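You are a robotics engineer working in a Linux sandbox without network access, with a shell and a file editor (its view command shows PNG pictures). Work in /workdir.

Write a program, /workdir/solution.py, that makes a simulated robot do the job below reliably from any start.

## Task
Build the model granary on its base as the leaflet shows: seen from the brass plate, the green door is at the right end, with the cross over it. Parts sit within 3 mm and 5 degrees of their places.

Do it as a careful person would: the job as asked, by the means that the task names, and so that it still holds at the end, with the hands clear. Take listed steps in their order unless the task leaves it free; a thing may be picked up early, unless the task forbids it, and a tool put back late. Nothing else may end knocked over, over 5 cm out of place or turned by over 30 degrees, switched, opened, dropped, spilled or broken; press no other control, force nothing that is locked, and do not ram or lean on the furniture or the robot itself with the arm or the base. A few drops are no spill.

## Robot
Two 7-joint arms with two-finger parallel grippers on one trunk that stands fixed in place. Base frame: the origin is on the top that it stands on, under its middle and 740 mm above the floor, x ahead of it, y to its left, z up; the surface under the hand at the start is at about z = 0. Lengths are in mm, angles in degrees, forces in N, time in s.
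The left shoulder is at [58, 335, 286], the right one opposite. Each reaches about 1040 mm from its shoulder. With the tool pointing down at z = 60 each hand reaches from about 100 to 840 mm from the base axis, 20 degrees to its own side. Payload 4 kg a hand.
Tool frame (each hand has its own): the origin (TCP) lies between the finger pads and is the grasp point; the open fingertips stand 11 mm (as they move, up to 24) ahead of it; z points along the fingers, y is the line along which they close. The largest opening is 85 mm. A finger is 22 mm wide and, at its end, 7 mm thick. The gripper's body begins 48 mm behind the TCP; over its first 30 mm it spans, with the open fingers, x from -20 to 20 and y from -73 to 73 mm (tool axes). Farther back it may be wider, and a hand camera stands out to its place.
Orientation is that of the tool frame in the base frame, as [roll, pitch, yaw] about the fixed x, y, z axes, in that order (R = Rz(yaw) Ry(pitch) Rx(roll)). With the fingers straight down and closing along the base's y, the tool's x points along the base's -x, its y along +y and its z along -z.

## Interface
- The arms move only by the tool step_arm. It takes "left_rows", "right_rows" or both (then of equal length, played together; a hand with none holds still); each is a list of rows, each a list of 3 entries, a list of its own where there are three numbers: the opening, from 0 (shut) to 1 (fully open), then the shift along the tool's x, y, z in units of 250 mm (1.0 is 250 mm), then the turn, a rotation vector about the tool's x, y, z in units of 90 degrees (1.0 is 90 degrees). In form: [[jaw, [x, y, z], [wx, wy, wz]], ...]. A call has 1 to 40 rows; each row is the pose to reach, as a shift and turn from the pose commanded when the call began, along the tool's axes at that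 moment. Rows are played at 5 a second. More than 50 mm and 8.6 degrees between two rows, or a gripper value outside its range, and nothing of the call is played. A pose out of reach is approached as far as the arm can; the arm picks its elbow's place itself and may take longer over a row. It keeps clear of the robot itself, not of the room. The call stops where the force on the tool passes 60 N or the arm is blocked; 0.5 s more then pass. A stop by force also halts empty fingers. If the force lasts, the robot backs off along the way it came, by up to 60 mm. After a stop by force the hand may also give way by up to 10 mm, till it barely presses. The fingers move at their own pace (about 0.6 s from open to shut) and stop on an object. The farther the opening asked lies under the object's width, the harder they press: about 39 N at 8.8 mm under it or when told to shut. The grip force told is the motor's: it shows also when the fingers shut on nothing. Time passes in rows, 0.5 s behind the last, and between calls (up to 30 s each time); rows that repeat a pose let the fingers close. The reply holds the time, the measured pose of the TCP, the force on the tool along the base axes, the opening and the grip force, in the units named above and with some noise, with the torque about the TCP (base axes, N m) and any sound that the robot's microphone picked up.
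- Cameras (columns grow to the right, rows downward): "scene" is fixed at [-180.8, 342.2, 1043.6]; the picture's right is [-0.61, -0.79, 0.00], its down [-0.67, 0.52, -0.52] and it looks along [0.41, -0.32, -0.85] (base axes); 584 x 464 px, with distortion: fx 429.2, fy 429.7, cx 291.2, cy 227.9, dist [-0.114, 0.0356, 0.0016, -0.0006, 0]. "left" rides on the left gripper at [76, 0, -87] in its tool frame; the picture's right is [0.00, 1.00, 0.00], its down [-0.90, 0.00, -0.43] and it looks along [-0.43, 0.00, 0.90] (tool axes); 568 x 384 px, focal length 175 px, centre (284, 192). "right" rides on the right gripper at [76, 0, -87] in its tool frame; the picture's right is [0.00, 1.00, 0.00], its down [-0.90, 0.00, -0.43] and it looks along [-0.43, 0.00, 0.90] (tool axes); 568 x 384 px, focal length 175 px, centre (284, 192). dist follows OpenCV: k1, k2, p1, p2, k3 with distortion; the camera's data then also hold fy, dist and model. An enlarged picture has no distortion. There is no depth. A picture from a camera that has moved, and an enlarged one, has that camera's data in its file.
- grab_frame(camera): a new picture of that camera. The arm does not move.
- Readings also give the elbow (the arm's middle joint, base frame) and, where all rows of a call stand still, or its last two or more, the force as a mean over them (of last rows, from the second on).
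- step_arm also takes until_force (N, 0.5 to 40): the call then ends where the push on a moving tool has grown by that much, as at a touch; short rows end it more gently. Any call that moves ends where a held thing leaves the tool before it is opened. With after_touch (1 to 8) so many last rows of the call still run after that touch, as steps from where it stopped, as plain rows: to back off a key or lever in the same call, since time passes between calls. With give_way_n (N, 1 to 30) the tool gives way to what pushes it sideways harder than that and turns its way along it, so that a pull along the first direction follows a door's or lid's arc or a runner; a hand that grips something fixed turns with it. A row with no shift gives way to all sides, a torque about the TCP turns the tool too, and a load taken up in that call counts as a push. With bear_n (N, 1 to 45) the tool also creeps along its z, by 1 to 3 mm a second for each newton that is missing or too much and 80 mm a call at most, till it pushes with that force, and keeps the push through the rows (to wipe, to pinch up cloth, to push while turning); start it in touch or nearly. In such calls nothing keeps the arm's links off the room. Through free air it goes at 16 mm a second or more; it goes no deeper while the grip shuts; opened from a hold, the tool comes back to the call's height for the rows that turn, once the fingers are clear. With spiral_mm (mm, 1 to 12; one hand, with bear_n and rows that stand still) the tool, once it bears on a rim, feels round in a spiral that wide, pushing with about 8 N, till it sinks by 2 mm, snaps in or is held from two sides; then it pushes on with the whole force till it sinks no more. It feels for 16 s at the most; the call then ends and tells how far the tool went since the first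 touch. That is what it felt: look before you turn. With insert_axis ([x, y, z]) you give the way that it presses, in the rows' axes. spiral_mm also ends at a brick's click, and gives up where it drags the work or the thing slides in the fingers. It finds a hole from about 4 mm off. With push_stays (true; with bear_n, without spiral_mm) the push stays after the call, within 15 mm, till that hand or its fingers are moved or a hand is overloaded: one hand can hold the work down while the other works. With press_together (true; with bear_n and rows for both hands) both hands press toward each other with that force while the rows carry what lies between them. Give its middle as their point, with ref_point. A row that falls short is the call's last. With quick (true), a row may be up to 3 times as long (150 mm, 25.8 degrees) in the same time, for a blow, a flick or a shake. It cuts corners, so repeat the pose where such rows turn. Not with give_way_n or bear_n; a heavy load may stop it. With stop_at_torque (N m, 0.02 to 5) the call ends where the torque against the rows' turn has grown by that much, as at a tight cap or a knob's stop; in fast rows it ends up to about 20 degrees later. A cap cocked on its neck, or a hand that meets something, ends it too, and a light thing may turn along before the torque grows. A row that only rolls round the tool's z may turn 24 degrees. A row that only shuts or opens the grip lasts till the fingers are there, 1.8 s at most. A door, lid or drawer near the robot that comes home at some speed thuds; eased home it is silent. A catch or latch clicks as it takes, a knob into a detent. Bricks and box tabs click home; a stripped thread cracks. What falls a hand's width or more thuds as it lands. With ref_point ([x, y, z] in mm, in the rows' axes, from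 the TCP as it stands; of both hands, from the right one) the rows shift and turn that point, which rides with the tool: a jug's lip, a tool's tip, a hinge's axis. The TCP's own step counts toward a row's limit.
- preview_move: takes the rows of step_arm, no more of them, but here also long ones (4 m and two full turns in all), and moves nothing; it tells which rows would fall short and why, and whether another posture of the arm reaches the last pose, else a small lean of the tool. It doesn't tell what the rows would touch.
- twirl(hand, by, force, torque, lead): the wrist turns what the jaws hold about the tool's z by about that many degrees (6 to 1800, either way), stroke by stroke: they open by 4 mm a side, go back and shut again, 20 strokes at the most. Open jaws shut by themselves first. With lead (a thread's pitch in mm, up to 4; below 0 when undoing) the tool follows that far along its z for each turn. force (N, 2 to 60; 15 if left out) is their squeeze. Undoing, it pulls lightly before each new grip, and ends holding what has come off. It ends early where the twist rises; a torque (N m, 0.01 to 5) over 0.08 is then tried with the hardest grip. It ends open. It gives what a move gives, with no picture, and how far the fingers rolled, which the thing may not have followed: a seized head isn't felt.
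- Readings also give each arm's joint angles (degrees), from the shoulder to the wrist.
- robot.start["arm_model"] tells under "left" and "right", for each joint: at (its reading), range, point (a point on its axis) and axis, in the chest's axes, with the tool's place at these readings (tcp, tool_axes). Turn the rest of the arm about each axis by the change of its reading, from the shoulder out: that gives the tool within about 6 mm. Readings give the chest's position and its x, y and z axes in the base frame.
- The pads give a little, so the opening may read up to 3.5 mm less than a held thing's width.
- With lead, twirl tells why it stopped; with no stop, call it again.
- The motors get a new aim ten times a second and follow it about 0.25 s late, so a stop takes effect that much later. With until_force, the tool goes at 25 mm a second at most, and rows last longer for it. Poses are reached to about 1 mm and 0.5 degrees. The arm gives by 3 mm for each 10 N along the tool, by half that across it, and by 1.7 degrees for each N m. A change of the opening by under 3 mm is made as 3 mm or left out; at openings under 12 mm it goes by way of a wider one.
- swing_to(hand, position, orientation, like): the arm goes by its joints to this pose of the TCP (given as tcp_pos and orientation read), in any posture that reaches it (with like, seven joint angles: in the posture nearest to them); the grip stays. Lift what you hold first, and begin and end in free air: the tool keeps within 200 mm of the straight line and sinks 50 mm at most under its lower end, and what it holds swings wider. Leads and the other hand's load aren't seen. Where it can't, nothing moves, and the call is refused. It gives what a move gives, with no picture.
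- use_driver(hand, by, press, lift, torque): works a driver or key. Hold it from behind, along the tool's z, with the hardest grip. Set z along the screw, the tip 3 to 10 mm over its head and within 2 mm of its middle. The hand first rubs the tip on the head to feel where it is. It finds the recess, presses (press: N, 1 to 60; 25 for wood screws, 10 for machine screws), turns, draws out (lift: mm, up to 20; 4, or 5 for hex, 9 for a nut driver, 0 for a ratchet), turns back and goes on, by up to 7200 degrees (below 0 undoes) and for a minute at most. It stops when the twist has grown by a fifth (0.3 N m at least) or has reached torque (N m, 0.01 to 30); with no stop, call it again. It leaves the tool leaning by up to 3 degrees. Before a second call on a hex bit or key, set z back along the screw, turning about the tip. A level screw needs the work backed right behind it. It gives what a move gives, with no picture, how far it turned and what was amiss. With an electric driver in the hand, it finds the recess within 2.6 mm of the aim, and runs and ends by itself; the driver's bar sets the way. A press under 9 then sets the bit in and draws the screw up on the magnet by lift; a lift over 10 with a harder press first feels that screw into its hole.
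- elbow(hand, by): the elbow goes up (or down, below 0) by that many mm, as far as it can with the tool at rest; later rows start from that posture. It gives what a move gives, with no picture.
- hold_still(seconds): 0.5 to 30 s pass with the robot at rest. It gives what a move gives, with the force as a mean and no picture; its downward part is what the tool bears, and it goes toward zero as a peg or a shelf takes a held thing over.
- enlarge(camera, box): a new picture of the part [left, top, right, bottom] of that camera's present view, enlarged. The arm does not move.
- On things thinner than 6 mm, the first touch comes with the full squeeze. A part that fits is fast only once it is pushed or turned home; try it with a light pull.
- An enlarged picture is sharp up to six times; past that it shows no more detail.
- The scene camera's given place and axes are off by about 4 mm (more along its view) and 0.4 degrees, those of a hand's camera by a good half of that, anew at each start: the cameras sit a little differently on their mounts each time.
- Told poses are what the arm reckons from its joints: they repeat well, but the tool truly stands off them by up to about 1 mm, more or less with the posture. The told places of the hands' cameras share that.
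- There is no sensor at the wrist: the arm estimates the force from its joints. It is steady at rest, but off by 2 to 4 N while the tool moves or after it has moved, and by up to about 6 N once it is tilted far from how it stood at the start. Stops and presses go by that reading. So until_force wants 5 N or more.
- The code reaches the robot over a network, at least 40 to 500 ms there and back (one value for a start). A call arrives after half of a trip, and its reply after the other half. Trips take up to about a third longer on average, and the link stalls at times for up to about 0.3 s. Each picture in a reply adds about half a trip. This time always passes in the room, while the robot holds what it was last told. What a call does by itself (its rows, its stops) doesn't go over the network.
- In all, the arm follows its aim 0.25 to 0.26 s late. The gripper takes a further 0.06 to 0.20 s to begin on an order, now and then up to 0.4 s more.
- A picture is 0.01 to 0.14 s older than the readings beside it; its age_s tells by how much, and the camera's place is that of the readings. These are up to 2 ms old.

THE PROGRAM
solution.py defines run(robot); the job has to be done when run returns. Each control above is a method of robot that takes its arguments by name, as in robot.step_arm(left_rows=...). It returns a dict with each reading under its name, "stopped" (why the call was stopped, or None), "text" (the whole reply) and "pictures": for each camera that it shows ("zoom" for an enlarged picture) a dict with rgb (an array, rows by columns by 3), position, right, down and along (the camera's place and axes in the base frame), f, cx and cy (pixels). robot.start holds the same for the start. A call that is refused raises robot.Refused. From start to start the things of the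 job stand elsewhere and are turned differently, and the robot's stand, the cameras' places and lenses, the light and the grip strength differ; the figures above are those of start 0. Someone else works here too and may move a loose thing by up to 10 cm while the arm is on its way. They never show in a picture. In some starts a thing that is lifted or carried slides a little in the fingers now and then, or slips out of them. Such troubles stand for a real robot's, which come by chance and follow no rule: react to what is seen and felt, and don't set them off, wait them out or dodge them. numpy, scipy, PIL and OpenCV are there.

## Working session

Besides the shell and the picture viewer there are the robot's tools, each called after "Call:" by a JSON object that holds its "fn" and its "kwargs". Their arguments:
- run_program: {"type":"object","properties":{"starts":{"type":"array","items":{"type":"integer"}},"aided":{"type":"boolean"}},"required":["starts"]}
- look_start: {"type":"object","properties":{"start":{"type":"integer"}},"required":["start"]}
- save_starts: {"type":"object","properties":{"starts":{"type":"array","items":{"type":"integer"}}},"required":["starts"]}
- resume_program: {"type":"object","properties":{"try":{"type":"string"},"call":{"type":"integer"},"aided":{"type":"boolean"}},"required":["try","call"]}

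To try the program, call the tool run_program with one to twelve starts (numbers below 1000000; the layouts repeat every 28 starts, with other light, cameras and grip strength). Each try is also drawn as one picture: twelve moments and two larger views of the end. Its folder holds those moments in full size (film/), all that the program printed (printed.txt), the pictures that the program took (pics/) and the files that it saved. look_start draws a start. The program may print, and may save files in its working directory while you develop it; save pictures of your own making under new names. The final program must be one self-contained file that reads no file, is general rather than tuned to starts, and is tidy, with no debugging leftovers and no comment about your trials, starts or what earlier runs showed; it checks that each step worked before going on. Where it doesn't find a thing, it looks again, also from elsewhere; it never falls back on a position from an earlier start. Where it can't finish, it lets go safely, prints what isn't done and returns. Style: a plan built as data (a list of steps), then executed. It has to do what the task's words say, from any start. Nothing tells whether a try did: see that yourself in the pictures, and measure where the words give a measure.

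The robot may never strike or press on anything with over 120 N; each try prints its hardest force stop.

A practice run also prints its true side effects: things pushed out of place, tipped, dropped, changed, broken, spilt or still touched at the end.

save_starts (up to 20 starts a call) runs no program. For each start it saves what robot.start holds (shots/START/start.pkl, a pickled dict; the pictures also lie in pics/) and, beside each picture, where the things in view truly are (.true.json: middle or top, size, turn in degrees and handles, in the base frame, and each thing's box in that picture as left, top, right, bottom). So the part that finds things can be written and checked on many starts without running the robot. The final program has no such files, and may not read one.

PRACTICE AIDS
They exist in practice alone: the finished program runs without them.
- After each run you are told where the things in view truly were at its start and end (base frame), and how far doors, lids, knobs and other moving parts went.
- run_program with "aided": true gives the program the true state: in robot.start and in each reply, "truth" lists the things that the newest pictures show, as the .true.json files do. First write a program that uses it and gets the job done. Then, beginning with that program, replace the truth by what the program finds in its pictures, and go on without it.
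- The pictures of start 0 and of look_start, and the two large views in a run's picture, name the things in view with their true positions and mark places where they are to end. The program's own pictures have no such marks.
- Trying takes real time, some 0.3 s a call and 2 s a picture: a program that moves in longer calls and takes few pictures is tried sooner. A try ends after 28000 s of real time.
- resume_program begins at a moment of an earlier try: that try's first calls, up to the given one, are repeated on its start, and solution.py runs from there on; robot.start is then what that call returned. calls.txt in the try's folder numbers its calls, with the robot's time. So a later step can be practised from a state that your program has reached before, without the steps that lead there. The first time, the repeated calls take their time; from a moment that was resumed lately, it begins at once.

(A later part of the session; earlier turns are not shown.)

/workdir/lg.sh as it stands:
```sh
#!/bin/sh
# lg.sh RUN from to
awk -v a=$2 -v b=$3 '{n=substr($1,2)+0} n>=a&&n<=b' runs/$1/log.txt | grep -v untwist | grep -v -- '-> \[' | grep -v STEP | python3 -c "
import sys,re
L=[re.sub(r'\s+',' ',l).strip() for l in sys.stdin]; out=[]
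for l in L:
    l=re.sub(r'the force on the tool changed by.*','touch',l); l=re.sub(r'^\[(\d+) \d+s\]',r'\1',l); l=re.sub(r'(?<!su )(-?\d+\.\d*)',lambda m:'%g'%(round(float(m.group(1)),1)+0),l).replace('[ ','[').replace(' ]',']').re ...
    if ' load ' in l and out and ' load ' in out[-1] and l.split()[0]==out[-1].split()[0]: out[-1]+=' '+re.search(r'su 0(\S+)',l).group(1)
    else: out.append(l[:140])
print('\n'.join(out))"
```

```bash
cd /workdir && ls && cat src/l_run.py && ./lg.sh 056_start119 225 400 | cut -c1-220 | head -120
```

```text
bak
build.sh
core.py
dev.py
devlog.py
devtail.py
dg.py
e1.py
e10.py
e11.py
e12.py
e13.py
e14.py
e15.py
e16.py
e2.py
e20.py
e3.py
e4.py
e5.py
e6.py
e7.py
e8.py
e9.py
ed.py
emb.py
ev.py
fake.py
fin.py
fits.pkl
geo.py
inj.py
inj2.py
lay
lay2
lg.sh
lib0.py
m1.py
m2.py
m3.py
m4.py
m5.py
map.py
mc.py
mc2.py
mk.sh
mklay.py
mont.py
mountL0.pkl
mountR0.pkl
pics
pl.py
pp.py
reg.py
res.py
rf.py
rs.py
runs
rw.py
sf.py
shots
sim.py
solution.py
src
start0
states
t1.py
t10.py
t100.py
t101.py
t102.py
t103.py
t104.py
t105.py
t106.py
t106b.py
t107.py
t108.py
t11.py
t110.py
t111.py
t112.py
t113.py
t114.py
t115.py
t116.py
t117.py
t118.py
t119.py
t12.py
t120.py
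t121.py
t13.py
t14.py
t15.py
t16.py
t2.py
t20.py
t21.py
t3.py
t30.py
t31.py
t32.py
t33.py
t34.py
t35.py
t36.py
t37.py
t38.py
t39.py
t4.py
t40.py
t41.py
t42.py
t43.py
t44.py
t5.py
t50.py
t51.py
t52.py
t53.py
t54.py
t55.py
t56.py
t57.py
t6.py
t60.py
t61.py
t62.py
t63.py
t64.py
t65.py
t66.py
t7.py
t70.py
t71.py
t72.py
t73.py
t74.py
t75.py
t76.py
t77.py
t78.py
t79.py
t8.py
t80.py
t81.py
t82.py
t83.py
t84.py
t85.py
t86.py
t87.py
t88.py
t89.py
t9.py
t90.py
t91.py
t92.py
t93.py
t94.py
t95.py
t96.py
t97.py
t98.py
t99.py
th.py
ts.py
v
# ---------------------------------------------------------------- carrying out the plan

MOVES, TROUBLES = 60, 14
TOLERANCE = 3.0
# How far to search for a thing of which few edges show, so as not to take another thing's for them.
MOSTLY_HIDDEN = (2, 2, 1, 0, 0, 0.7)


class Builder:
    """Does the steps move by move, and tries again where one fails."""

    def __init__(self, robot):
        self.cell = Cell(robot)
        self.hands = Hands(self.cell)
        self.done, self.built = 0, {}

    def work(self):
        actions = {Survey: self.survey, MakeRoom: self.make_room, Put: self.put, Centre: self.centre}
        moves, troubles, lost = Counter(), Counter(), None
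        while self.done < len(PLAN):
            step = PLAN[self.done]
            moves[step.name] += 1
            if moves[step.name] > MOVES or troubles[step.name] >= TROUBLES:
                raise Trouble(f"no way is left for {step.name}")
            try:
                if lost:
                    thing, lost = lost, None
                    self.recover(thing)
                elif actions[type(step)](step):
                    self.done += 1
                    for arm in self.cell.arms:
                        arm.shunned.clear()
            except Trouble as trouble:
                print(f"{step.name}: {trouble}")
                troubles[step.name] += trouble.weight
                lost = getattr(trouble, "thing", None)

    def recover(self, thing):
        """Find a thing again after it slipped or was moved, and go back to any step that has come undone."""
        for arm in self.cell.arms:
            if arm.load is thing:
                self.hands.measure_load(arm)
            elif not (arm.load or self.cell.at_rest(arm)):
                arm.set_jaw(arm.width + GAP)
                arm.move(shift(z=40.0) @ arm.aim, 12.0)
        if thing not in self.held():
            self.cell.search(thing)
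        for name, part in list(self.built.items()):
            true = self.built["base"].pose @ part.place
            if np.greater(apart(nearest_alike(part.kind, part.pose, true), true), (6.0, 10.0)).any():
                self.undo(name)

    def undo(self, name):
        part = self.built.pop(name)
        part.place = part.carrier = None
        self.done = min(self.done, [step.name for step in PLAN].index(name))

    def held(self):
        return [arm.load for arm in self.cell.arms if arm.load]

    def loose(self):
        """The parts that are neither built in nor lost."""
        return [part for kind in dict.fromkeys(step.kind for step in PUTS) for part in self.cell.of_kind(kind) if part.place is None]

    def frame(self, things):
        """The base's pose as some built things tell it."""
        planned, seen = (np.vstack([carry(getattr(thing, key), thing.shape.corners) for thing in things]) for key in ("place", "pose"))
        spreads = [(points - points.mean(0)) @ [1, 1j, 0] for points in (planned, seen)]
        return shift(*seen.mean(0)) @ turn(z=np.angle(np.vdot(*spreads), deg=True)) @ shift(*-planned.mean(0))

    def site(self, step):
        """Where a step's part belongs, going by the parts that guide it."""
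        return Site(self.frame([self.built[name] for name in step.on]) @ step.place, step.rise)

    def survey(self, _):
        by_arm = self.cell.first_survey()
        self.cell.take_stock(by_arm)
        self.cell.orient(sum(by_arm.values(), []))
        self.built["base"], = self.cell.of_kind(BASE)
        for thing in [thing for thing in self.cell.things if thing.lost][:1]:
            with contextlib.suppress(Trouble):
                self.cell.search(thing)
        self.cell.tried.clear()
        return True

    def make_room(self, _):
        """Shift one thing that the parts built ahead of it would put out of easy reach; tells whether none is left."""
        for kind, count in {step.kind: k for k, step in enumerate(PUTS)}.items():
            ahead = [Body(step.kind.shape, self.built["base"].pose @ step.place) for step in PUTS[:count]]
            gone = [part for part in self.loose() if part.kind in [step.kind for step in PUTS[:count + 1]]]
            for part in self.cell.of_kind(kind):
                now, later = Planner(self.cell, part.carrier or part), Planner(self.cell, part, gone, ahead)
                if part in self.held():
                    part.shifted = True
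                    return self.hands.put_aside(part, ahead)
                if self.held() or now.thing.shifted:
                    continue
                if part.carrier:
                    leg = now.shunt(ahead)
                    if leg:
                        return self.hands.slide(part.carrier, leg)
                elif later.effort(now.start) > now.effort(now.start) + 2.5 and (leg := now.aside()):
                    return self.hands.pick(part, leg.pick)
        return True

    def put(self, step):
        """Make one move toward a step, first clearing away what lies on the base; tells whether its part is in."""
        base = self.built["base"]
        if base.lost:
            raise Lost(base)
        if step.name in self.built:
            return True
        site = self.site(step)
        loose = sorted(self.loose(), key=lambda part: apart(part.pose, site.pose)[0])
        strays = [part for part in loose if clearance(carry(part.pose, part.shape.corners) * [1, 1, 0] + 10 * UP, [base.body], 0.0) < -4.0]
        urgent = self.held() or [part for part in loose if part.unwanted] or strays
        parts = urgent or [part for part in loose if part.kind is step.kind]
        if not parts:
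            raise Lost(next(thing for thing in self.cell.things if thing.kind is step.kind and thing.lost), "has not been found")
        for onward, part in itertools.product((False, True) if parts[0].unwanted else (True, False), parts):
            planner = Planner(self.cell, part)
            leg = part.kind is step.kind and planner.way(site) if onward else planner.aside()
            if not leg:
                continue
            if part not in self.held():
                return self.hands.pick(part, leg.pick)
            if leg.taker:
                return self.hands.hand_over(part, leg.put, leg.taker)
            return self.seat(part, leg.put, step) if leg.put.site is site else self.hands.set_down(part, leg.put)
        return self.clear_way(max(parts, key=lambda part: carry(part.pose, part.shape.centre)[2] // 4.0))

    def clear_way(self, part):
        """Let the fingers get at a part: have a loose neighbour set aside, or push the part away, or else take off what was built last."""
        def free_without(gone, or_push=False):
            planner = Planner(self.cell, part, gone)
            return bool(planner.holds(planner.start) or or_push and planner.push())

        skin, part.stuck = carry(part.pose, part.shape.skin(5.0)), not free_without([])
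        gaps = {other: clearance(skin, [other.body], 150.0) for other in self.loose() if other is not part and not other.unwanted}
        neighbours, built = sorted((other for other in gaps if gaps[other] < 150.0), key=gaps.get)[:3], list(self.built.values())[1:]
        for count, neighbour in enumerate(neighbours, 1):
            if part.stuck and free_without(neighbours[:count]):
                neighbour.unwanted = True
                return
        if part not in self.held() and (leg := Planner(self.cell, part).push()):
            self.hands.push(part, leg)
        elif part.stuck and neighbours and free_without(neighbours, or_push=True):
            neighbours[0].unwanted = True
        elif part.stuck and built and free_without(neighbours + built, or_push=True):
            built[-1].unwanted = True
            self.undo(list(self.built)[-1])
        else:
            raise Lost(part, "cannot be moved from where it seems to be")

    def seat(self, part, hold, step):
        """Measure a step's guides, put its part in, and see that it sits in its place."""
        arm, guides = hold.arm, [self.built[name] for name in step.on]
        region = surroundings(Body(part.shape, hold.site.pose), 28.0)
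        if not part.kind.small:
            region = np.vstack([region] + [surroundings(guide.body, 5.0) for guide in guides])
        views = self.hands.approach(arm, hold.tool, (step.rise + HOVER) * UP, guides, region)
        for guide in guides:
            self.hands.measure(guide, views, MOSTLY_HIDDEN if part.kind is ROOF else (5, 5, 3, 0, 0, 2), (3, 3, 2, 0, 0, 1))
        site = self.site(step)
        self.hands.insert(arm, site, step.vias)
        if not any(self.hands.sits_true(arm, part, site.pose) for _ in range(2)):
            raise Trouble(f"the {part.kind.name} sits askew")
        part.pose, part.place, part.carrier = slid(step.place, part.pose), step.place, self.built["base"]
        self.built[step.name] = part
        return True

    def centre(self, step):
        """Take up the play of a built part: shift it, with what stands on it, until it is true over the base."""
        base, group = self.built["base"], [self.built[name] for name in step.group]
        part, seats = group[0], [inverse(group[0].pose) @ thing.pose for thing in group]
        region = np.vstack([surroundings(thing.body, 5.0) for thing in (base, *group)])
        for shifts in itertools.count():
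            leg = Planner(self.cell, part).leg(Site(part.pose, 0.0), Site(part.pose, 0.0))
            if leg is None:
                print(f"{step.name}: not done, as the fingers cannot get at it")
                return True
            arm = leg.pick.arm
            arm.set_jaw(leg.pick.grasp.width + GAP)
            views = self.hands.approach(arm, leg.pick.tool, 90.0 * leg.pick.exit, [base], region)
            for thing, wide in ((base, MOSTLY_HIDDEN), (part, (4, 4, 2, 0, 0, 1))):
                self.hands.measure(thing, views, wide, (2, 2, 1, 0, 0, 0.7))
            true = slid(part.pose, base.pose @ part.place)
            error = np.linalg.norm(carry(part.pose - true, part.shape.corners), axis=1).max()
            if error < step.within or shifts == 3:
                if error > TOLERANCE:
                    print(f"{step.name}: not done, as a corner stays {error:.1f} mm off")
                return True
            self.hands.shut_on(part, leg.pick)
            arm.load = None
            arm.move(true @ inverse(part.pose) @ arm.aim, 0.8, until_force=10.0)
            for thing, seat in zip(group, seats):
                thing.pose = true @ seat
            self.hands.release(arm, part, leg.pick.exit)


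def run(robot):
    builder = Builder(robot)
    try:
        builder.work()
    except Exception as trouble:
        print(f"Stopped: {trouble}.  Not done: {', '.join(step.name for step in PLAN[builder.done:])}.")
    else:
        print("The granary is built.")
    builder.hands.withdraw()
225 fit#88 measure pillar [0.9 -0.8 -0.1 0 0 0.5] su 0.73 n 228
226 home_in err [0 0 0 0.1 -0.1 -0.1]
227 descend short 0 err [0 0 0.1 0.1 -0.1 0] F [-0.9 2.5 -1]
228 jaw 10.9 -> 20.7 34N F [-0.6 2.6 -1]
231 fit#89 load pillar [-0.2 -0.1 2.4 0.1 -0.1 0] su 0.12 n 138 .11 .29 .09 .26 .15 .19 .10 .05
231 PRINT pillar 5: the pillar does not sit in the fingers as it should
231 set_down pillar [323.7 366.6 0] up [0 0 1] cost 0.5 tilt 30
233 step_arm STOP stopped in row 1 (left hand): the held thing left the tool; the commanded pose is now the measured one []
233 SLIP pillar at [373.1 480 29.6] width 11.1
233 PRINT pillar 5: the pillar slipped out of the fingers
235 search pillar [373.1 480 29.6]
250 found pillar [390.9 462.9 12.2] up [0.5 -0.9 -0.1] lost []
250 clear_way pillar ['roof', 'pillar']
250 pick roof [487.2 502.2 0] left cost 0 tilt 0 width 13.8 rise 0 exit [0 0 1]
258 fit#98 measure roof [1 -0.7 1.4 0 0 0.1] su 0.74 n 410
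258 fit#99 measure roof [0.8 5 1.1 0 0 0.1] su 0.53 n 422
258 fit#100 measure roof [0.8 5.2 1.3 0 0 0.1] su 0.74 n 410
258 fit#101 measure roof [1 -0.6 1.4 0 0 0.1] su 0.62 n 389
258 fit#102 measure roof [0.8 2.3 1.3 0 0 0.1] su 0.58 n 363
259 home_in err [0.5 0 0.3 -0.2 0.1 0.1]
260 descend short 0 err [0.4 -0.1 -0.1 -0.2 0.1 0.1] F [-0.8 0.3 -0.6]
261 jaw 3.8 -> 14.1 38N F [-0.8 0.2 0]
264 fit#103 load roof [0.5 -0.1 0.4 0 0.1 0] su 0.72 n 196 .57 .31 .74 .35 .74 .74 .73 .19
264 set_down roof [623.7 641.6 0] up [0 0 1] cost 0 tilt 0
270 fit#112 load roof [-0.5 -0.5 -2.5 0 -0.2 0.7] su 0.40 n 195 .35 .29 .72 .27 .48 .72 .61 .24
271 descend short 0 err [0.4 -0.2 -0.1 0 -0.1 -0.2] F [-1.2 0.2 -4.8]
272 descend short 0 err [0.2 0 2.2 0.1 -0.1 -0.2] F [-1.7 -0.2 -0.3]
274 pick pillar [390.9 462.9 12.2] left cost 2.5 tilt 6 width 19.6 rise 0 exit [0 0 1]
284 fit#121 measure pillar [-0.1 -1 1.6 -0.1 2.2 0.7] su 0.65 n 209
285 home_in err [-0.1 -0.2 -0.3 -0.1 -0.2 -0.3]
286 descend short 0 err [0 0.3 -0.1 -0.1 -0.2 -0.3] F [-0.3 -0.5 -0.9]
287 jaw 9.6 -> 19.2 35N F [0 -0.4 -0.6]
290 fit#122 load pillar [0.3 0.1 -0.5 0 0 0.4] su 0.51 n 116 .32 .22 .57 .24 .44 .57 .25 .30
290 set_down pillar [450.7 439.6 12.2] up [-0.7 0.7 -0.1] cost 0 tilt 6
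304 fit#131 load pillar [0 0.1 -0.3 0 0 0] su 0.50 n 116 .23 .20 .58 .38 .35 .58 .34 .36
305 descend short 0 err [0.1 0.2 0.7 0 0.1 -0.2] F [-1 -0.1 -0.7]
306 descend short 0 err [-0.2 0 -0.1 -0.1 0.2 -0.2] F [-1.6 0.4 -1.5]
308 pick pillar [360.7 537.2 0] left cost 0.5 tilt 30 width 20.9 rise 0 exit [0 0 1]
318 fit#140 measure pillar [0.3 0 -0.9 0 0 -0.4] su 0.70 n 227
319 home_in err [-0.2 0.5 0.4 0.2 0.1 -0.2]
320 descend short 0 err [-0.1 0.5 -0.1 0.1 0.1 -0.1] F [-0.7 0.1 -1.7]
321 jaw 10.9 -> 20.7 36N F [-0.9 0.3 -1.4]
324 fit#141 load pillar [0.2 0.5 0.7 -0.5 0.1 0] su 0.61 n 137 .59 .12 .65 .22 .52 .65 .58 .40
324 set_down pillar [223.7 341.6 0] up [0 0 1] cost 0.5 tilt 30
327 fit#150 load pillar [0.1 0.3 1.1 -0.2 0 0] su 0.53 n 137 .50 .08 .59 .22 .48 .59 .50 .44
328 descend short 0 err [0.2 -0.1 0.3 0.1 0 -0.1] F [-1.4 -0.3 -0.3]
329 descend short 0 err [0.3 0 0.4 0 0 0] F [-1 -0.4 0.5]
331 pick pillar [223.7 341.6 0] left cost 0.5 tilt 30 width 20.9 rise 0 exit [0 0 1]
338 fit#159 measure pillar [0.9 0.5 0.3 0 0 -0.3] su 0.70 n 209
339 home_in err [0.2 0.1 -0.3 -0.1 0.2 0.3]
340 descend short 0 err [-0.1 -0.3 0 -0.1 0.2 0.3] F [-2 -0.9 -1.9]
341 jaw 10.9 -> 20.7 32N F [-1.7 -0.7 -1.9]
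344 fit#160 load pillar [0.1 0.4 -0.5 -0.3 0 0.1] su 0.57 n 139 .56 .03 .57 .22 .34 .57 .49 .43
344 set_down pillar [173.7 291.6 0] up [0 0 1] cost 0.5 tilt 30
347 fit#169 load pillar [-0.1 0.2 0.5 0 0 0.1] su 0.64 n 138 .64 .12 .65 .33 .55 .65 .53 .42
348 descend short 0 err [-0.2 0.5 0.1 0.1 0.1 0.2] F [-1.4 0.3 -2.1]
349 descend short 0 err [0.1 0.1 0.8 0.1 0.1 0.2] F [-1.6 0.8 -0.7]
351 pick pillar [173.7 291.6 0] left cost 0.5 tilt 30 width 20.9 rise 0 exit [0 0 1]
358 fit#178 measure pillar [-0.3 0.1 0.5 0 0 0.1] su 0.70 n 227
359 home_in err [-0.3 -0.2 0.2 0.1 0.2 -0.1]
360 descend short 0 err [-0.3 0.1 0.2 0.1 0.1 -0.1] F [-2 1 -1.5]
361 jaw 10.9 -> 20.4 32N F [-2 1.2 -1.3]
364 fit#179 load pillar [0.1 0.6 0.1 -0.6 0 0] su 0.63 n 138 .61 .16 .63 .31 .55 .63 .51 .39
364 set_down pillar [173.7 291.6 0] up [0 0 1] cost 0.5 tilt 30
367 fit#188 load pillar [0 0.2 0.5 -0.1 0 0] su 0.64 n 138 .63 .11 .65 .32 .51 .65 .51 .43
368 descend short 0 err [-0.4 -0.2 0 -0.1 -0.2 0.1] F [-2.3 1.3 -1.8]
369 step_arm STOP stopped in row 6 (left hand): touch
369 descend short 1.1 err [-0.3 -0.4 1 -0.1 -0.2 0.1] F [-0.2 0 0.2]
371 pick pillar [173.7 291.6 0] left cost 0.5 tilt 30 width 20.9 rise 0 exit [0 0 1]
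378 fit#197 measure pillar [-0.4 -0.5 0.1 0 0 0.3] su 0.72 n 227
381 home_in err [-0.5 0.1 0.4 0.3 0 -0.2]
382 descend short 0 err [-0.6 -0.2 0.5 0.3 0 -0.3] F [-1.2 -0.5 -1.2]
383 jaw 10.9 -> 20.7 33N F [-1.2 -0.2 -1.1]
386 fit#198 load pillar [0.2 0.5 -0.4 -0.8 0 -0.1] su 0.54 n 138 .29 .14 .63 .21 .53 .63 .48 .29
386 set_down pillar [173.7 291.6 0] up [0 0 1] cost 0.5 tilt 30
389 fit#207 load pillar [0.1 0.1 0.3 -0.3 0 0] su 0.60 n 138 .58 .12 .63 .27 .51 .63 .52 .41
390 descend short 0 err [-0.6 0 0.7 -0.1 0.3 0] F [-0.7 -0.3 -2.7]
391 descend short 0 err [-0.3 -0.2 0.7 -0.2 0.3 0] F [-0.1 -0.8 -1]
393 pick pillar [173.7 291.6 0] left cost 0.5 tilt 30 width 20.9 rise 0 exit [0 0 1]
400 fit#216 measure pillar [-0.7 -0.5 -0.3 0 0 0.2] su 0.72 n 227
```

```bash
cd /workdir && cat src/i_plan.py
```

```text
# ---------------------------------------------------------------- choosing arm and grasp

# A pose for a thing, and how far it must rise to be free there.
Site = namedtuple("Site", "pose rise")

# One arm's grasp of a thing at a site: the tool's pose, and the direction in which the hand comes and goes.
Hold = namedtuple("Hold", "cost arm grasp site tool exit", defaults=[None] * 3)

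# A carry in one grasp.  It ends at a site, or in the air with the other hand's hold.
Leg = namedtuple("Leg", "cost pick put taker", defaults=[None])

IN_HAND = None
HOVER, BERTH = 22.0, 36.0
HARDEST = 60.0
SLIDE_SHIFT, SLIDE_TURN = 38.0, 24.0


def engagement(body, tool, width, exit_):
    """How far the fingers must go in a direction to be clear of a body."""
    return (carry(body.pose, body.shape.corners) @ exit_).max() - (carry(tool, gripper(width)[0].corners) @ exit_).min()


def closing_hand(tool, width):
    """The room that a hand takes up while it closes on something."""
    return [Body(shape, tool) for shape in (*gripper(width + GAP), gripper(width)[0])]


def hands_clear(tools, widths):
    """Whether two hands keep clear of each other."""
    hands = [closing_hand(tool, width) + [Body(CAMERA_CASE, tool)] for tool, width in zip(tools, widths)]
    return all(clearance(carry(pose, shape.skin(12.0 if shape.radius > 100 else 4.0)), other, 9.0) >= 9.0
               for one, other in (hands, hands[::-1]) for shape, pose in one)


def air_poses(attitude=None):
    """Poses in the room between the arms: of all sorts, or else in one attitude at any heading."""
    dice = np.random.default_rng(0)
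    poses, spins = np.tile(np.eye(4), (1500, 1, 1)), dice.normal(size=(1500, 4))
    poses[:, :3, :3] = Rotation.from_quat(spins).as_matrix() if attitude is None else Rotation.from_quat(spins * [0, 0, 1, 1]).as_matrix() @ attitude
    poses[:, :3, 3] = dice.uniform((280, -130, 150), (620, 130, 340), (1500, 3))
    return poses


class Planner:
    """Finds the easiest way to bring one thing to a site, among the other things but those gone and with some bodies added."""

    def __init__(self, cell, thing, gone=(), added=()):
        self.cell, self.thing, self.kind = cell, thing, thing.kind
        self.obstacles = {arm: cell.obstacles(arm, thing, *cell.riders(thing), *gone, added=added) for arm in cell.arms}
        self.bodies = cell.bodies(thing, *cell.riders(thing), *gone) + list(added)
        self.known = {}

    def start(self):
        """The site where the thing is now."""
        if any(arm.load is self.thing for arm in self.cell.arms):
            return IN_HAND
        skin = carry(self.thing.pose, self.kind.shape.skin(3.0))
        sideways = 5.0 * turn(z=bearing(self.thing.pose[:, 0]))[:3, :2].T

        def free(rise):
            return all(any(clearance(skin + rise * UP + sign * way, self.bodies, 0.0) > -1.5 for sign in (1, -1)) for way in (0.0, *sideways))

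        rise = next(filter(free, range(0, 80, 2)), 80)
        return Site(self.thing.pose, rise + 2.0 * (rise > 0))

    def footprints(self):
        cloud = np.vstack([obstacles.cloud for obstacles in self.obstacles.values()])
        stuck = [thing for thing in self.cell.things if thing.stuck and thing is not self.thing]
        cloud = np.vstack([cloud, *(circle(width, 0.0, *thing.pose[:2, 3]) for thing in stuck for width in (80, 150, 220))])
        return cKDTree(cloud[cloud[:, 2] < 130.0, :2])

    def elbow_room(self, points):
        """How far the points are, seen from above, from anything on the table, from the room kept round a stuck part and from the arms' bounds."""
        return np.minimum(self.footprints.query(points[:, :2])[0], (self.cell.bounds - points[:, :2] @ self.cell.outward.T).min(1))

    def strains(self, arm, grasps, site, lowest_tip=0.9):
        """Tool poses for each grasp and each alike turn of the thing at a site, and how awkward they are."""
        tools = site.pose @ self.kind.symmetries @ np.array([grasp.tool for grasp in grasps])[:, None]
        tips = np.array([(own[:, 2, :3] @ gripper(grasp.width)[0].corners.T).min(1) for own, grasp in zip(tools, grasps)])
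        clear = (tips + tools[..., 2, 3] > lowest_tip) & (tools[..., 2, 2] < 0.3)
        flat = tools[clear]
        strains = np.full(clear.shape, np.inf)
        strains[clear] = arm.strain(flat, shift(z=site.rise + HOVER) @ flat) + (np.arccos(np.clip(-flat[:, 2, 2], -1, 1)) / 0.74) ** 2
        return tools, strains

    def tightness(self, arm, tool, width, way):
        """How closely the hand passes other things along a way to a pose: 0 is clear, infinite is blocked."""
        key = (arm, tool.round(2).tobytes(), width, way.round(1).tobytes())
            least = 7.0
            for share in (0.0, 0.2, 0.6, 1.0):
                pose = shift(*share * way) @ tool
                if least >= 1.5:
                    least = self.cell.room(arm, pose, closing_hand(pose, width), self.obstacles[arm], least)
            self.known[key] = ((7.0 - least) / 2.5) ** 2 if least >= 1.5 else np.inf

    def hold(self, arm, grasp, site, tools, strains, limit=HARDEST):
        """The best hold that one grasp leaves at a site; the hand comes from above, or else along its fingers."""
        best = None
        for k in np.argsort(strains):
            exits = [(UP, 0.0), (-tools[k, :3, 2], 3.0)] if site.rise == 0.0 and -0.98 < tools[k, 2, 2] < -0.3 else [(UP, 0.0)]
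            for exit_, extra in exits:
                if strains[k] + extra < limit:
                    length = max(site.rise, engagement(Body(self.kind.shape, site.pose), tools[k], grasp.width, exit_)) + HOVER
                    cost = strains[k] + extra + self.tightness(arm, tools[k], grasp.width, length * exit_)
                    if cost < limit:
                        best, limit = Hold(cost, arm, grasp, site, tools[k], exit_), cost
        return best

    def holds(self, site):
        """Holds of the thing at a site, or in free air if that has no pose: the easiest first, and no two much alike."""
        if site is IN_HAND:
            return [Hold(0.0, arm, arm.grasp._replace(tool=inverse(arm.held))) for arm in self.cell.arms if arm.load]
        grasps, found = self.kind.grasps, []
        costs = np.array([grasp.cost for grasp in grasps])
        traits = np.array([grasp.tool[:3] * [2.0, 0.0, 2.0, 0.07] for grasp in grasps])
        for arm in self.cell.arms:
            tools, strains = (None, np.zeros((len(grasps), 1))) if site.pose is None else self.strains(arm, grasps, site)
            bounds = costs + strains.min(1)
            while bounds.min() < HARDEST:
                k = bounds.argmin()
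                hold = Hold(0.0, arm, grasps[k]) if tools is None else self.hold(arm, grasps[k], site, tools[k], strains[k])
                bounds[k] = np.inf
                if hold:
                    found.append(hold._replace(cost=hold.cost + costs[k]))
                    bounds[np.linalg.norm(traits - traits[k], axis=(1, 2)) < 0.9] = np.inf
        return sorted(found, key=lambda hold: hold.cost)

    def leg(self, start, end, limit=HARDEST):
        """The easiest carry from one site to another in a single grasp, if there is one under the limit."""
        if start is IN_HAND:
            pick, = self.holds(IN_HAND)
            (tools,), (strains,) = self.strains(pick.arm, [pick.grasp], end, lowest_tip=-3.0)
            put = self.hold(pick.arm, pick.grasp, end, tools, strains, limit)
            return put and Leg(put.cost, pick, put)
        grasps, options, best = self.kind.grasps, [], None
        for arm in self.cell.arms:
            (picks, pick_strains), (puts, put_strains) = (self.strains(arm, grasps, site) for site in (start, end))
            for k, grasp in enumerate(grasps):
                bound = grasp.cost + pick_strains[k].min() + put_strains[k].min()
                options.append((bound, arm, grasp, (picks[k], pick_strains[k]), (puts[k], put_strains[k])))
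        for bound, arm, grasp, picking, putting in sorted(options, key=lambda option: option[0]):
            if bound >= limit:
                break
            pick = self.hold(arm, grasp, start, *picking, limit - grasp.cost - putting[1].min())
            put = pick and self.hold(arm, grasp, end, *putting, limit - grasp.cost - pick.cost)
            if put:
                limit = grasp.cost + pick.cost + put.cost
                best = Leg(limit, pick, put)
        return best

    def effort(self, site):
        """How hard it is to take hold of the thing at a site."""
        leg = self.leg(site, site)
        return leg.cost / 2 if leg else np.inf

    def free_sites(self, near, rest):
        """Places on open table where the thing can rest in a given way, the nearest to a point first."""
        outline = carry(rest, self.kind.shape.skin(12.0))
        middle = (outline.min(0) + outline.max(0)) / 2 * [1, 1, 0]
        points = self.cell.spots(25.0)
        points = points[self.elbow_room(points) > np.ptp(outline[:, :2], axis=0).min() / 2 + BERTH]
        points = points[np.argsort(np.linalg.norm(points - near, axis=1))]
        yaws = np.arange(0.0, 360.0 / self.kind.turns, 30.0) if abs(rest[2, 2]) > 0.99 else np.arange(0.0, 360.0, 45.0)
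        taken = {yaw: [] for yaw in yaws}
        for point, yaw in itertools.product(points, yaws):
            if all(np.linalg.norm(point - other) > 70.0 for other in taken[yaw]):
                move = shift(*point) @ turn(z=yaw) @ shift(*-middle)
                if self.cell.on_table(carry(move, outline), BERTH).all() and self.elbow_room(carry(move, outline)).min() > BERTH:
                    taken[yaw].append(point)
                    yield Site(move @ rest, 0.0)

    def aside(self):
        """An easy carry to the open table, where the thing stands upright if it can."""
        if not self.holds(self.start):
            return None
        for limit, rest in itertools.product((2.5, 10.0, HARDEST), self.kind.rests):
            for site in itertools.islice(self.free_sites(self.thing.pose[:3, 3], rest), 80):
                leg = self.leg(self.start, site, limit)
                if leg:
                    return leg
        return None

    def by_table(self, end, limit):
        """The first leg of the easiest way under the limit that sets the thing down and goes on in a new grasp."""
        near, best = (self.thing.pose[:3, 3] + end.pose[:3, 3]) / 2, None
        for rest in self.kind.rests[:1] if self.thing.pose[2, 2] > 0.9 else self.kind.rests[::-1]:
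            limit -= self.kind.regrasp if best and rest[2, 2] > 0.9 else 0.0
            for count, site in enumerate(self.free_sites(near, rest)):
                if count >= (200 if limit == HARDEST and self.kind.small else 60):
                    break
                onward = limit > 0.0 and self.leg(end, site, limit)
                first = onward and self.leg(self.start, site, limit - onward.cost)
                if first:
                    best, limit = first, first.cost + onward.cost - 0.5
        return best

    def by_standing(self, end):
        """The first leg of a way on which the thing is laid down anew, and then stood up."""
        sites = itertools.islice(self.free_sites(self.thing.pose[:3, 3], self.kind.rests[0]), 0, 100, 25)
        return next(filter(None, (self.by_table(site, HARDEST) for site in sites if self.leg(end, site))), None)

    def meeting(self, giver, taker):
        """The leg that brings the thing in one hold to where the other hand can take it in another.  What dangles is not tilted for it."""
        dangles = self.thing.turned and giver.arm.overhung()
        middles = air_poses(self.thing.pose[:3, :3] if dangles else None)
        holds, poses = (giver, taker), middles @ shift(*-self.kind.shape.centre)
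        for symmetry in self.kind.symmetries if giver.arm is not taker.arm else ():
            tools = giver.grasp.tool, symmetry @ taker.grasp.tool
            if not hands_clear(tools, [hold.grasp.width for hold in holds]):
                continue
            costs = np.maximum(90.0 - self.elbow_room(middles[:, :3, 3]), 0.0) / 40.0 + middles[:, 2, 3] / 200.0
            lever = np.cross(tools[0][:3, 1], self.kind.shape.centre - (tools[0] @ PADS)[:3, 3])
            beside, above = (poses[:, 2, :3] @ one for one in (lever, np.cross(lever, tools[0][:3, 1])))
            costs += np.minimum(abs(beside) / 15.0, 3.0) + np.maximum(above - 20.0, 0.0) / 5.0
            for hold, tool in zip(holds, tools):
                inward = -hold.arm.side * (poses @ tool @ shift(z=-WRIST))[:, 1, 3]
                costs += hold.arm.strain(poses @ tool, poses @ tool @ shift(z=-80.0)) + (np.maximum(inward + 120.0, 0.0) / 70.0) ** 2
            for k in np.argsort(costs)[:min(30, (costs < 15.0).sum())]:
                put, take = (hold._replace(site=Site(poses[k], 0.0), tool=poses[k] @ tool, exit=-(poses[k] @ tool)[:3, 2])
                             for hold, tool in zip(holds, tools))
                if all(self.in_the_open(hold, Body(self.kind.shape, poses[k])) for hold in (put, take)):
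                    return Leg(costs[k], giver, put, take)
        return None

    def in_the_open(self, hold, body):
        return all(self.cell.room(hold.arm, pose, closing_hand(pose, hold.grasp.width) + [body], self.obstacles[hold.arm], 35.0) >= 35.0
                   for pose in (hold.tool, shift(*80.0 * hold.exit - 30.0 * UP) @ hold.tool))

    def by_hand(self, end):
        """The first leg of a way on which the thing passes from hand to hand, once or else twice."""
        firsts, lasts = self.holds(self.start)[:16], self.holds(end)[:24]
        for first, last in sorted(itertools.product(firsts, lasts), key=lambda pair: pair[0].cost + pair[1].cost):
            leg = self.meeting(first, last)
            if leg:
                return leg
        for middle in self.holds(Site(None, 0.0)) if lasts else ():
            leg = next(filter(None, (self.meeting(first, middle) for first in firsts)), None)
            if leg and any(self.meeting(middle, last) for last in lasts):
                return leg
        return None

    def way(self, end):
        """The first leg of the easiest way to a site: straight there, or by a change of grasp."""
        straight = self.leg(self.start, end)
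        if not (straight or self.holds(self.start)):
            return None
        limit = straight.cost - self.kind.regrasp if straight else HARDEST
        return self.by_table(end, limit) or straight or self.by_hand(end) or self.by_standing(end)

    def open_ways(self):
        """Free shifts of the thing toward open table where it can be taken: the best of each heading, the most useful first."""
        skin, ways = carry(self.thing.pose, self.kind.shape.skin(5.0)) + 2.0 * UP, []
        gap = clearance(skin, self.bodies, 0.0)

        def free(way):
            return clearance(skin + way, self.bodies, 0.0) > gap - 1.5 and self.cell.on_table(skin + way).all()

        def gain(way):
            before, after = (self.elbow_room(points).clip(0, 100) for points in (skin, skin + way))
            pose = self.kind.fallen(self.thing.pose) if after.min() > 8.0 else self.thing.pose
            in_reach = np.isfinite(self.effort(Site(shift(*way) @ pose, 0.0)))
            return 100.0 * in_reach + (after - before).mean() + after.min() - before.min() - 0.25 * np.linalg.norm(way)

        neighbour = min(self.bodies, key=lambda body: clearance(skin, [body], 200.0))
        for heading in bearing(neighbour.pose[:, 0]) + np.arange(0, 360, 15):
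            reached = list(itertools.takewhile(free, (carry(turn(z=heading), [far, 0.0, 0.0]) for far in range(10, 260, 10))))
            ways.append(max(((gain(way), way) for way in reached[::-4]), key=lambda pair: pair[0], default=(0.0, None)))
        return [way for merit, way in sorted(ways, key=lambda pair: -pair[0]) if merit > 2.0]

    def push(self):
        """A way to set the shut fingers behind a lying thing, as low as they go, and push it toward open table."""
        skin, middle = (carry(self.thing.pose, points) for points in (self.kind.shape.skin(3.0), self.kind.shape.centre))
        shade, fingers = np.vstack([skin - drop * UP for drop in (0.0, 10.0, 20.0)]), gripper(0.0)[0]
        ways = self.open_ways() if np.ptp(skin[:, 2]) < min(65.0, np.ptp(skin[:, :2], axis=0).max()) else ()
        for way, height, tilt in itertools.product(ways, max(skin[:, 2].min(), 0.0) + np.array([2.0, 5.0, 9.0, 14.0]), (0, 15, 30, 40)):
            legs = []
            for yaw, side, aside in itertools.product(range(0, 360, 90), {tilt, -tilt}, (0.0, 5.0, -5.0, 9.0, -9.0)):
                tool = shift(*middle[:2]) @ turn(z=bearing(way)) @ shift(y=aside) @ turn(z=yaw) @ DOWN @ turn(y=side) @ shift(z=-fingertip(0.0))
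                tool = shift(z=height - lowest(Body(fingers, tool))) @ tool
                line = (shift(*-back * unit(way)) @ tool for back in np.arange(0.0, self.kind.shape.radius + 50.0, 3.0))
                line = list(itertools.takewhile(lambda pose: clearance(shade, [Body(fingers, pose)], 7.0) < 7.0, line))
                for arm in self.cell.arms if line and clearance(skin, [Body(fingers, pose) for pose in line], 0.0) < -2.5 else ():
                    cost = abs(aside) / 5.0 + arm.strain(line[-1][None], line[:1])[0]
                    if cost < 12.0:
                        cost += sum(self.tightness(arm, line[-1], 0.0, one) for one in (2 * HOVER * UP, way))
                        legs.append(Leg(cost, *(Hold(cost, arm, None, None, pose) for pose in (line[-1], shift(*way) @ line[-1]))))
            if any(leg.cost < 12.0 for leg in legs):
                return min(legs, key=lambda leg: leg.cost)
        return None

    def slide(self, pose):
        """The easiest way to slide the thing over the table to a pose, if nothing is in its way."""
        start, end, skin, best = Site(self.thing.pose, 0.0), Site(pose, 0.0), self.kind.loaded_skin(5.0), None
        gaps = [clearance(carry(one, skin), self.bodies, 8.0) for one in [start.pose] + between(start.pose, pose, 10.0)]
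        if min(gaps) < gaps[0] - 1.0 or not self.cell.on_table(carry(pose, skin)).all():
            return None
        for arm in self.cell.arms:
            (picks, pick_strains), (puts, put_strains) = (self.strains(arm, self.kind.grasps, site) for site in (start, end))
            for k, side in np.argwhere(np.isfinite(pick_strains + put_strains)):
                grasp = self.kind.grasps[k]
                limit = (best.cost if best else HARDEST) - grasp.cost
                pick = self.hold(arm, grasp, start, picks[k, [side]], pick_strains[k, [side]], limit)
                put = pick and self.hold(arm, grasp, end, puts[k, [side]], put_strains[k, [side]], limit - pick.cost)
                if put:
                    best = Leg(grasp.cost + pick.cost + put.cost, pick, put)
        return best

    def shunt(self, ahead):
        """A short slide of a rack, well within what leaves it in its place, that makes its parts easiest to take with some bodies added."""
        rack, riders = self.thing, self.cell.riders(self.thing)
        planner = Planner(self.cell, riders[0], [rack, *riders], ahead)
        costs = np.array([grasp.cost for grasp in planner.kind.grasps])

        def sites(pose):
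            return [Site(pose @ inverse(rack.pose) @ rider.pose, 12.0) for rider in riders]

        def promise(pose):
            return sum(min((costs + planner.strains(arm, planner.kind.grasps, site)[1].min(1)).min() for arm in self.cell.arms) for site in sites(pose))

        moves = itertools.product((0.5, 1.0), range(0, 360, 30), (-1.0, -0.5, 0.0, 0.5, 1.0))
        poses = [nudge(rack.pose, np.array([*carry(turn(z=heading), [far * SLIDE_SHIFT, 0, 0]), 0, 0, spin * SLIDE_TURN])) for far, heading, spin in moves]
        best, least = None, sum(map(planner.effort, sites(rack.pose))) - 8.0
        for hope, pose in sorted(((promise(pose), pose) for pose in poses if least > 0.0), key=lambda pair: pair[0]):
            leg = hope < least and self.slide(pose)
            effort = sum(map(planner.effort, sites(pose))) + leg.cost / 10 if leg else np.inf
            if effort < least:
                best, least = leg, effort - 0.3
        return best
```

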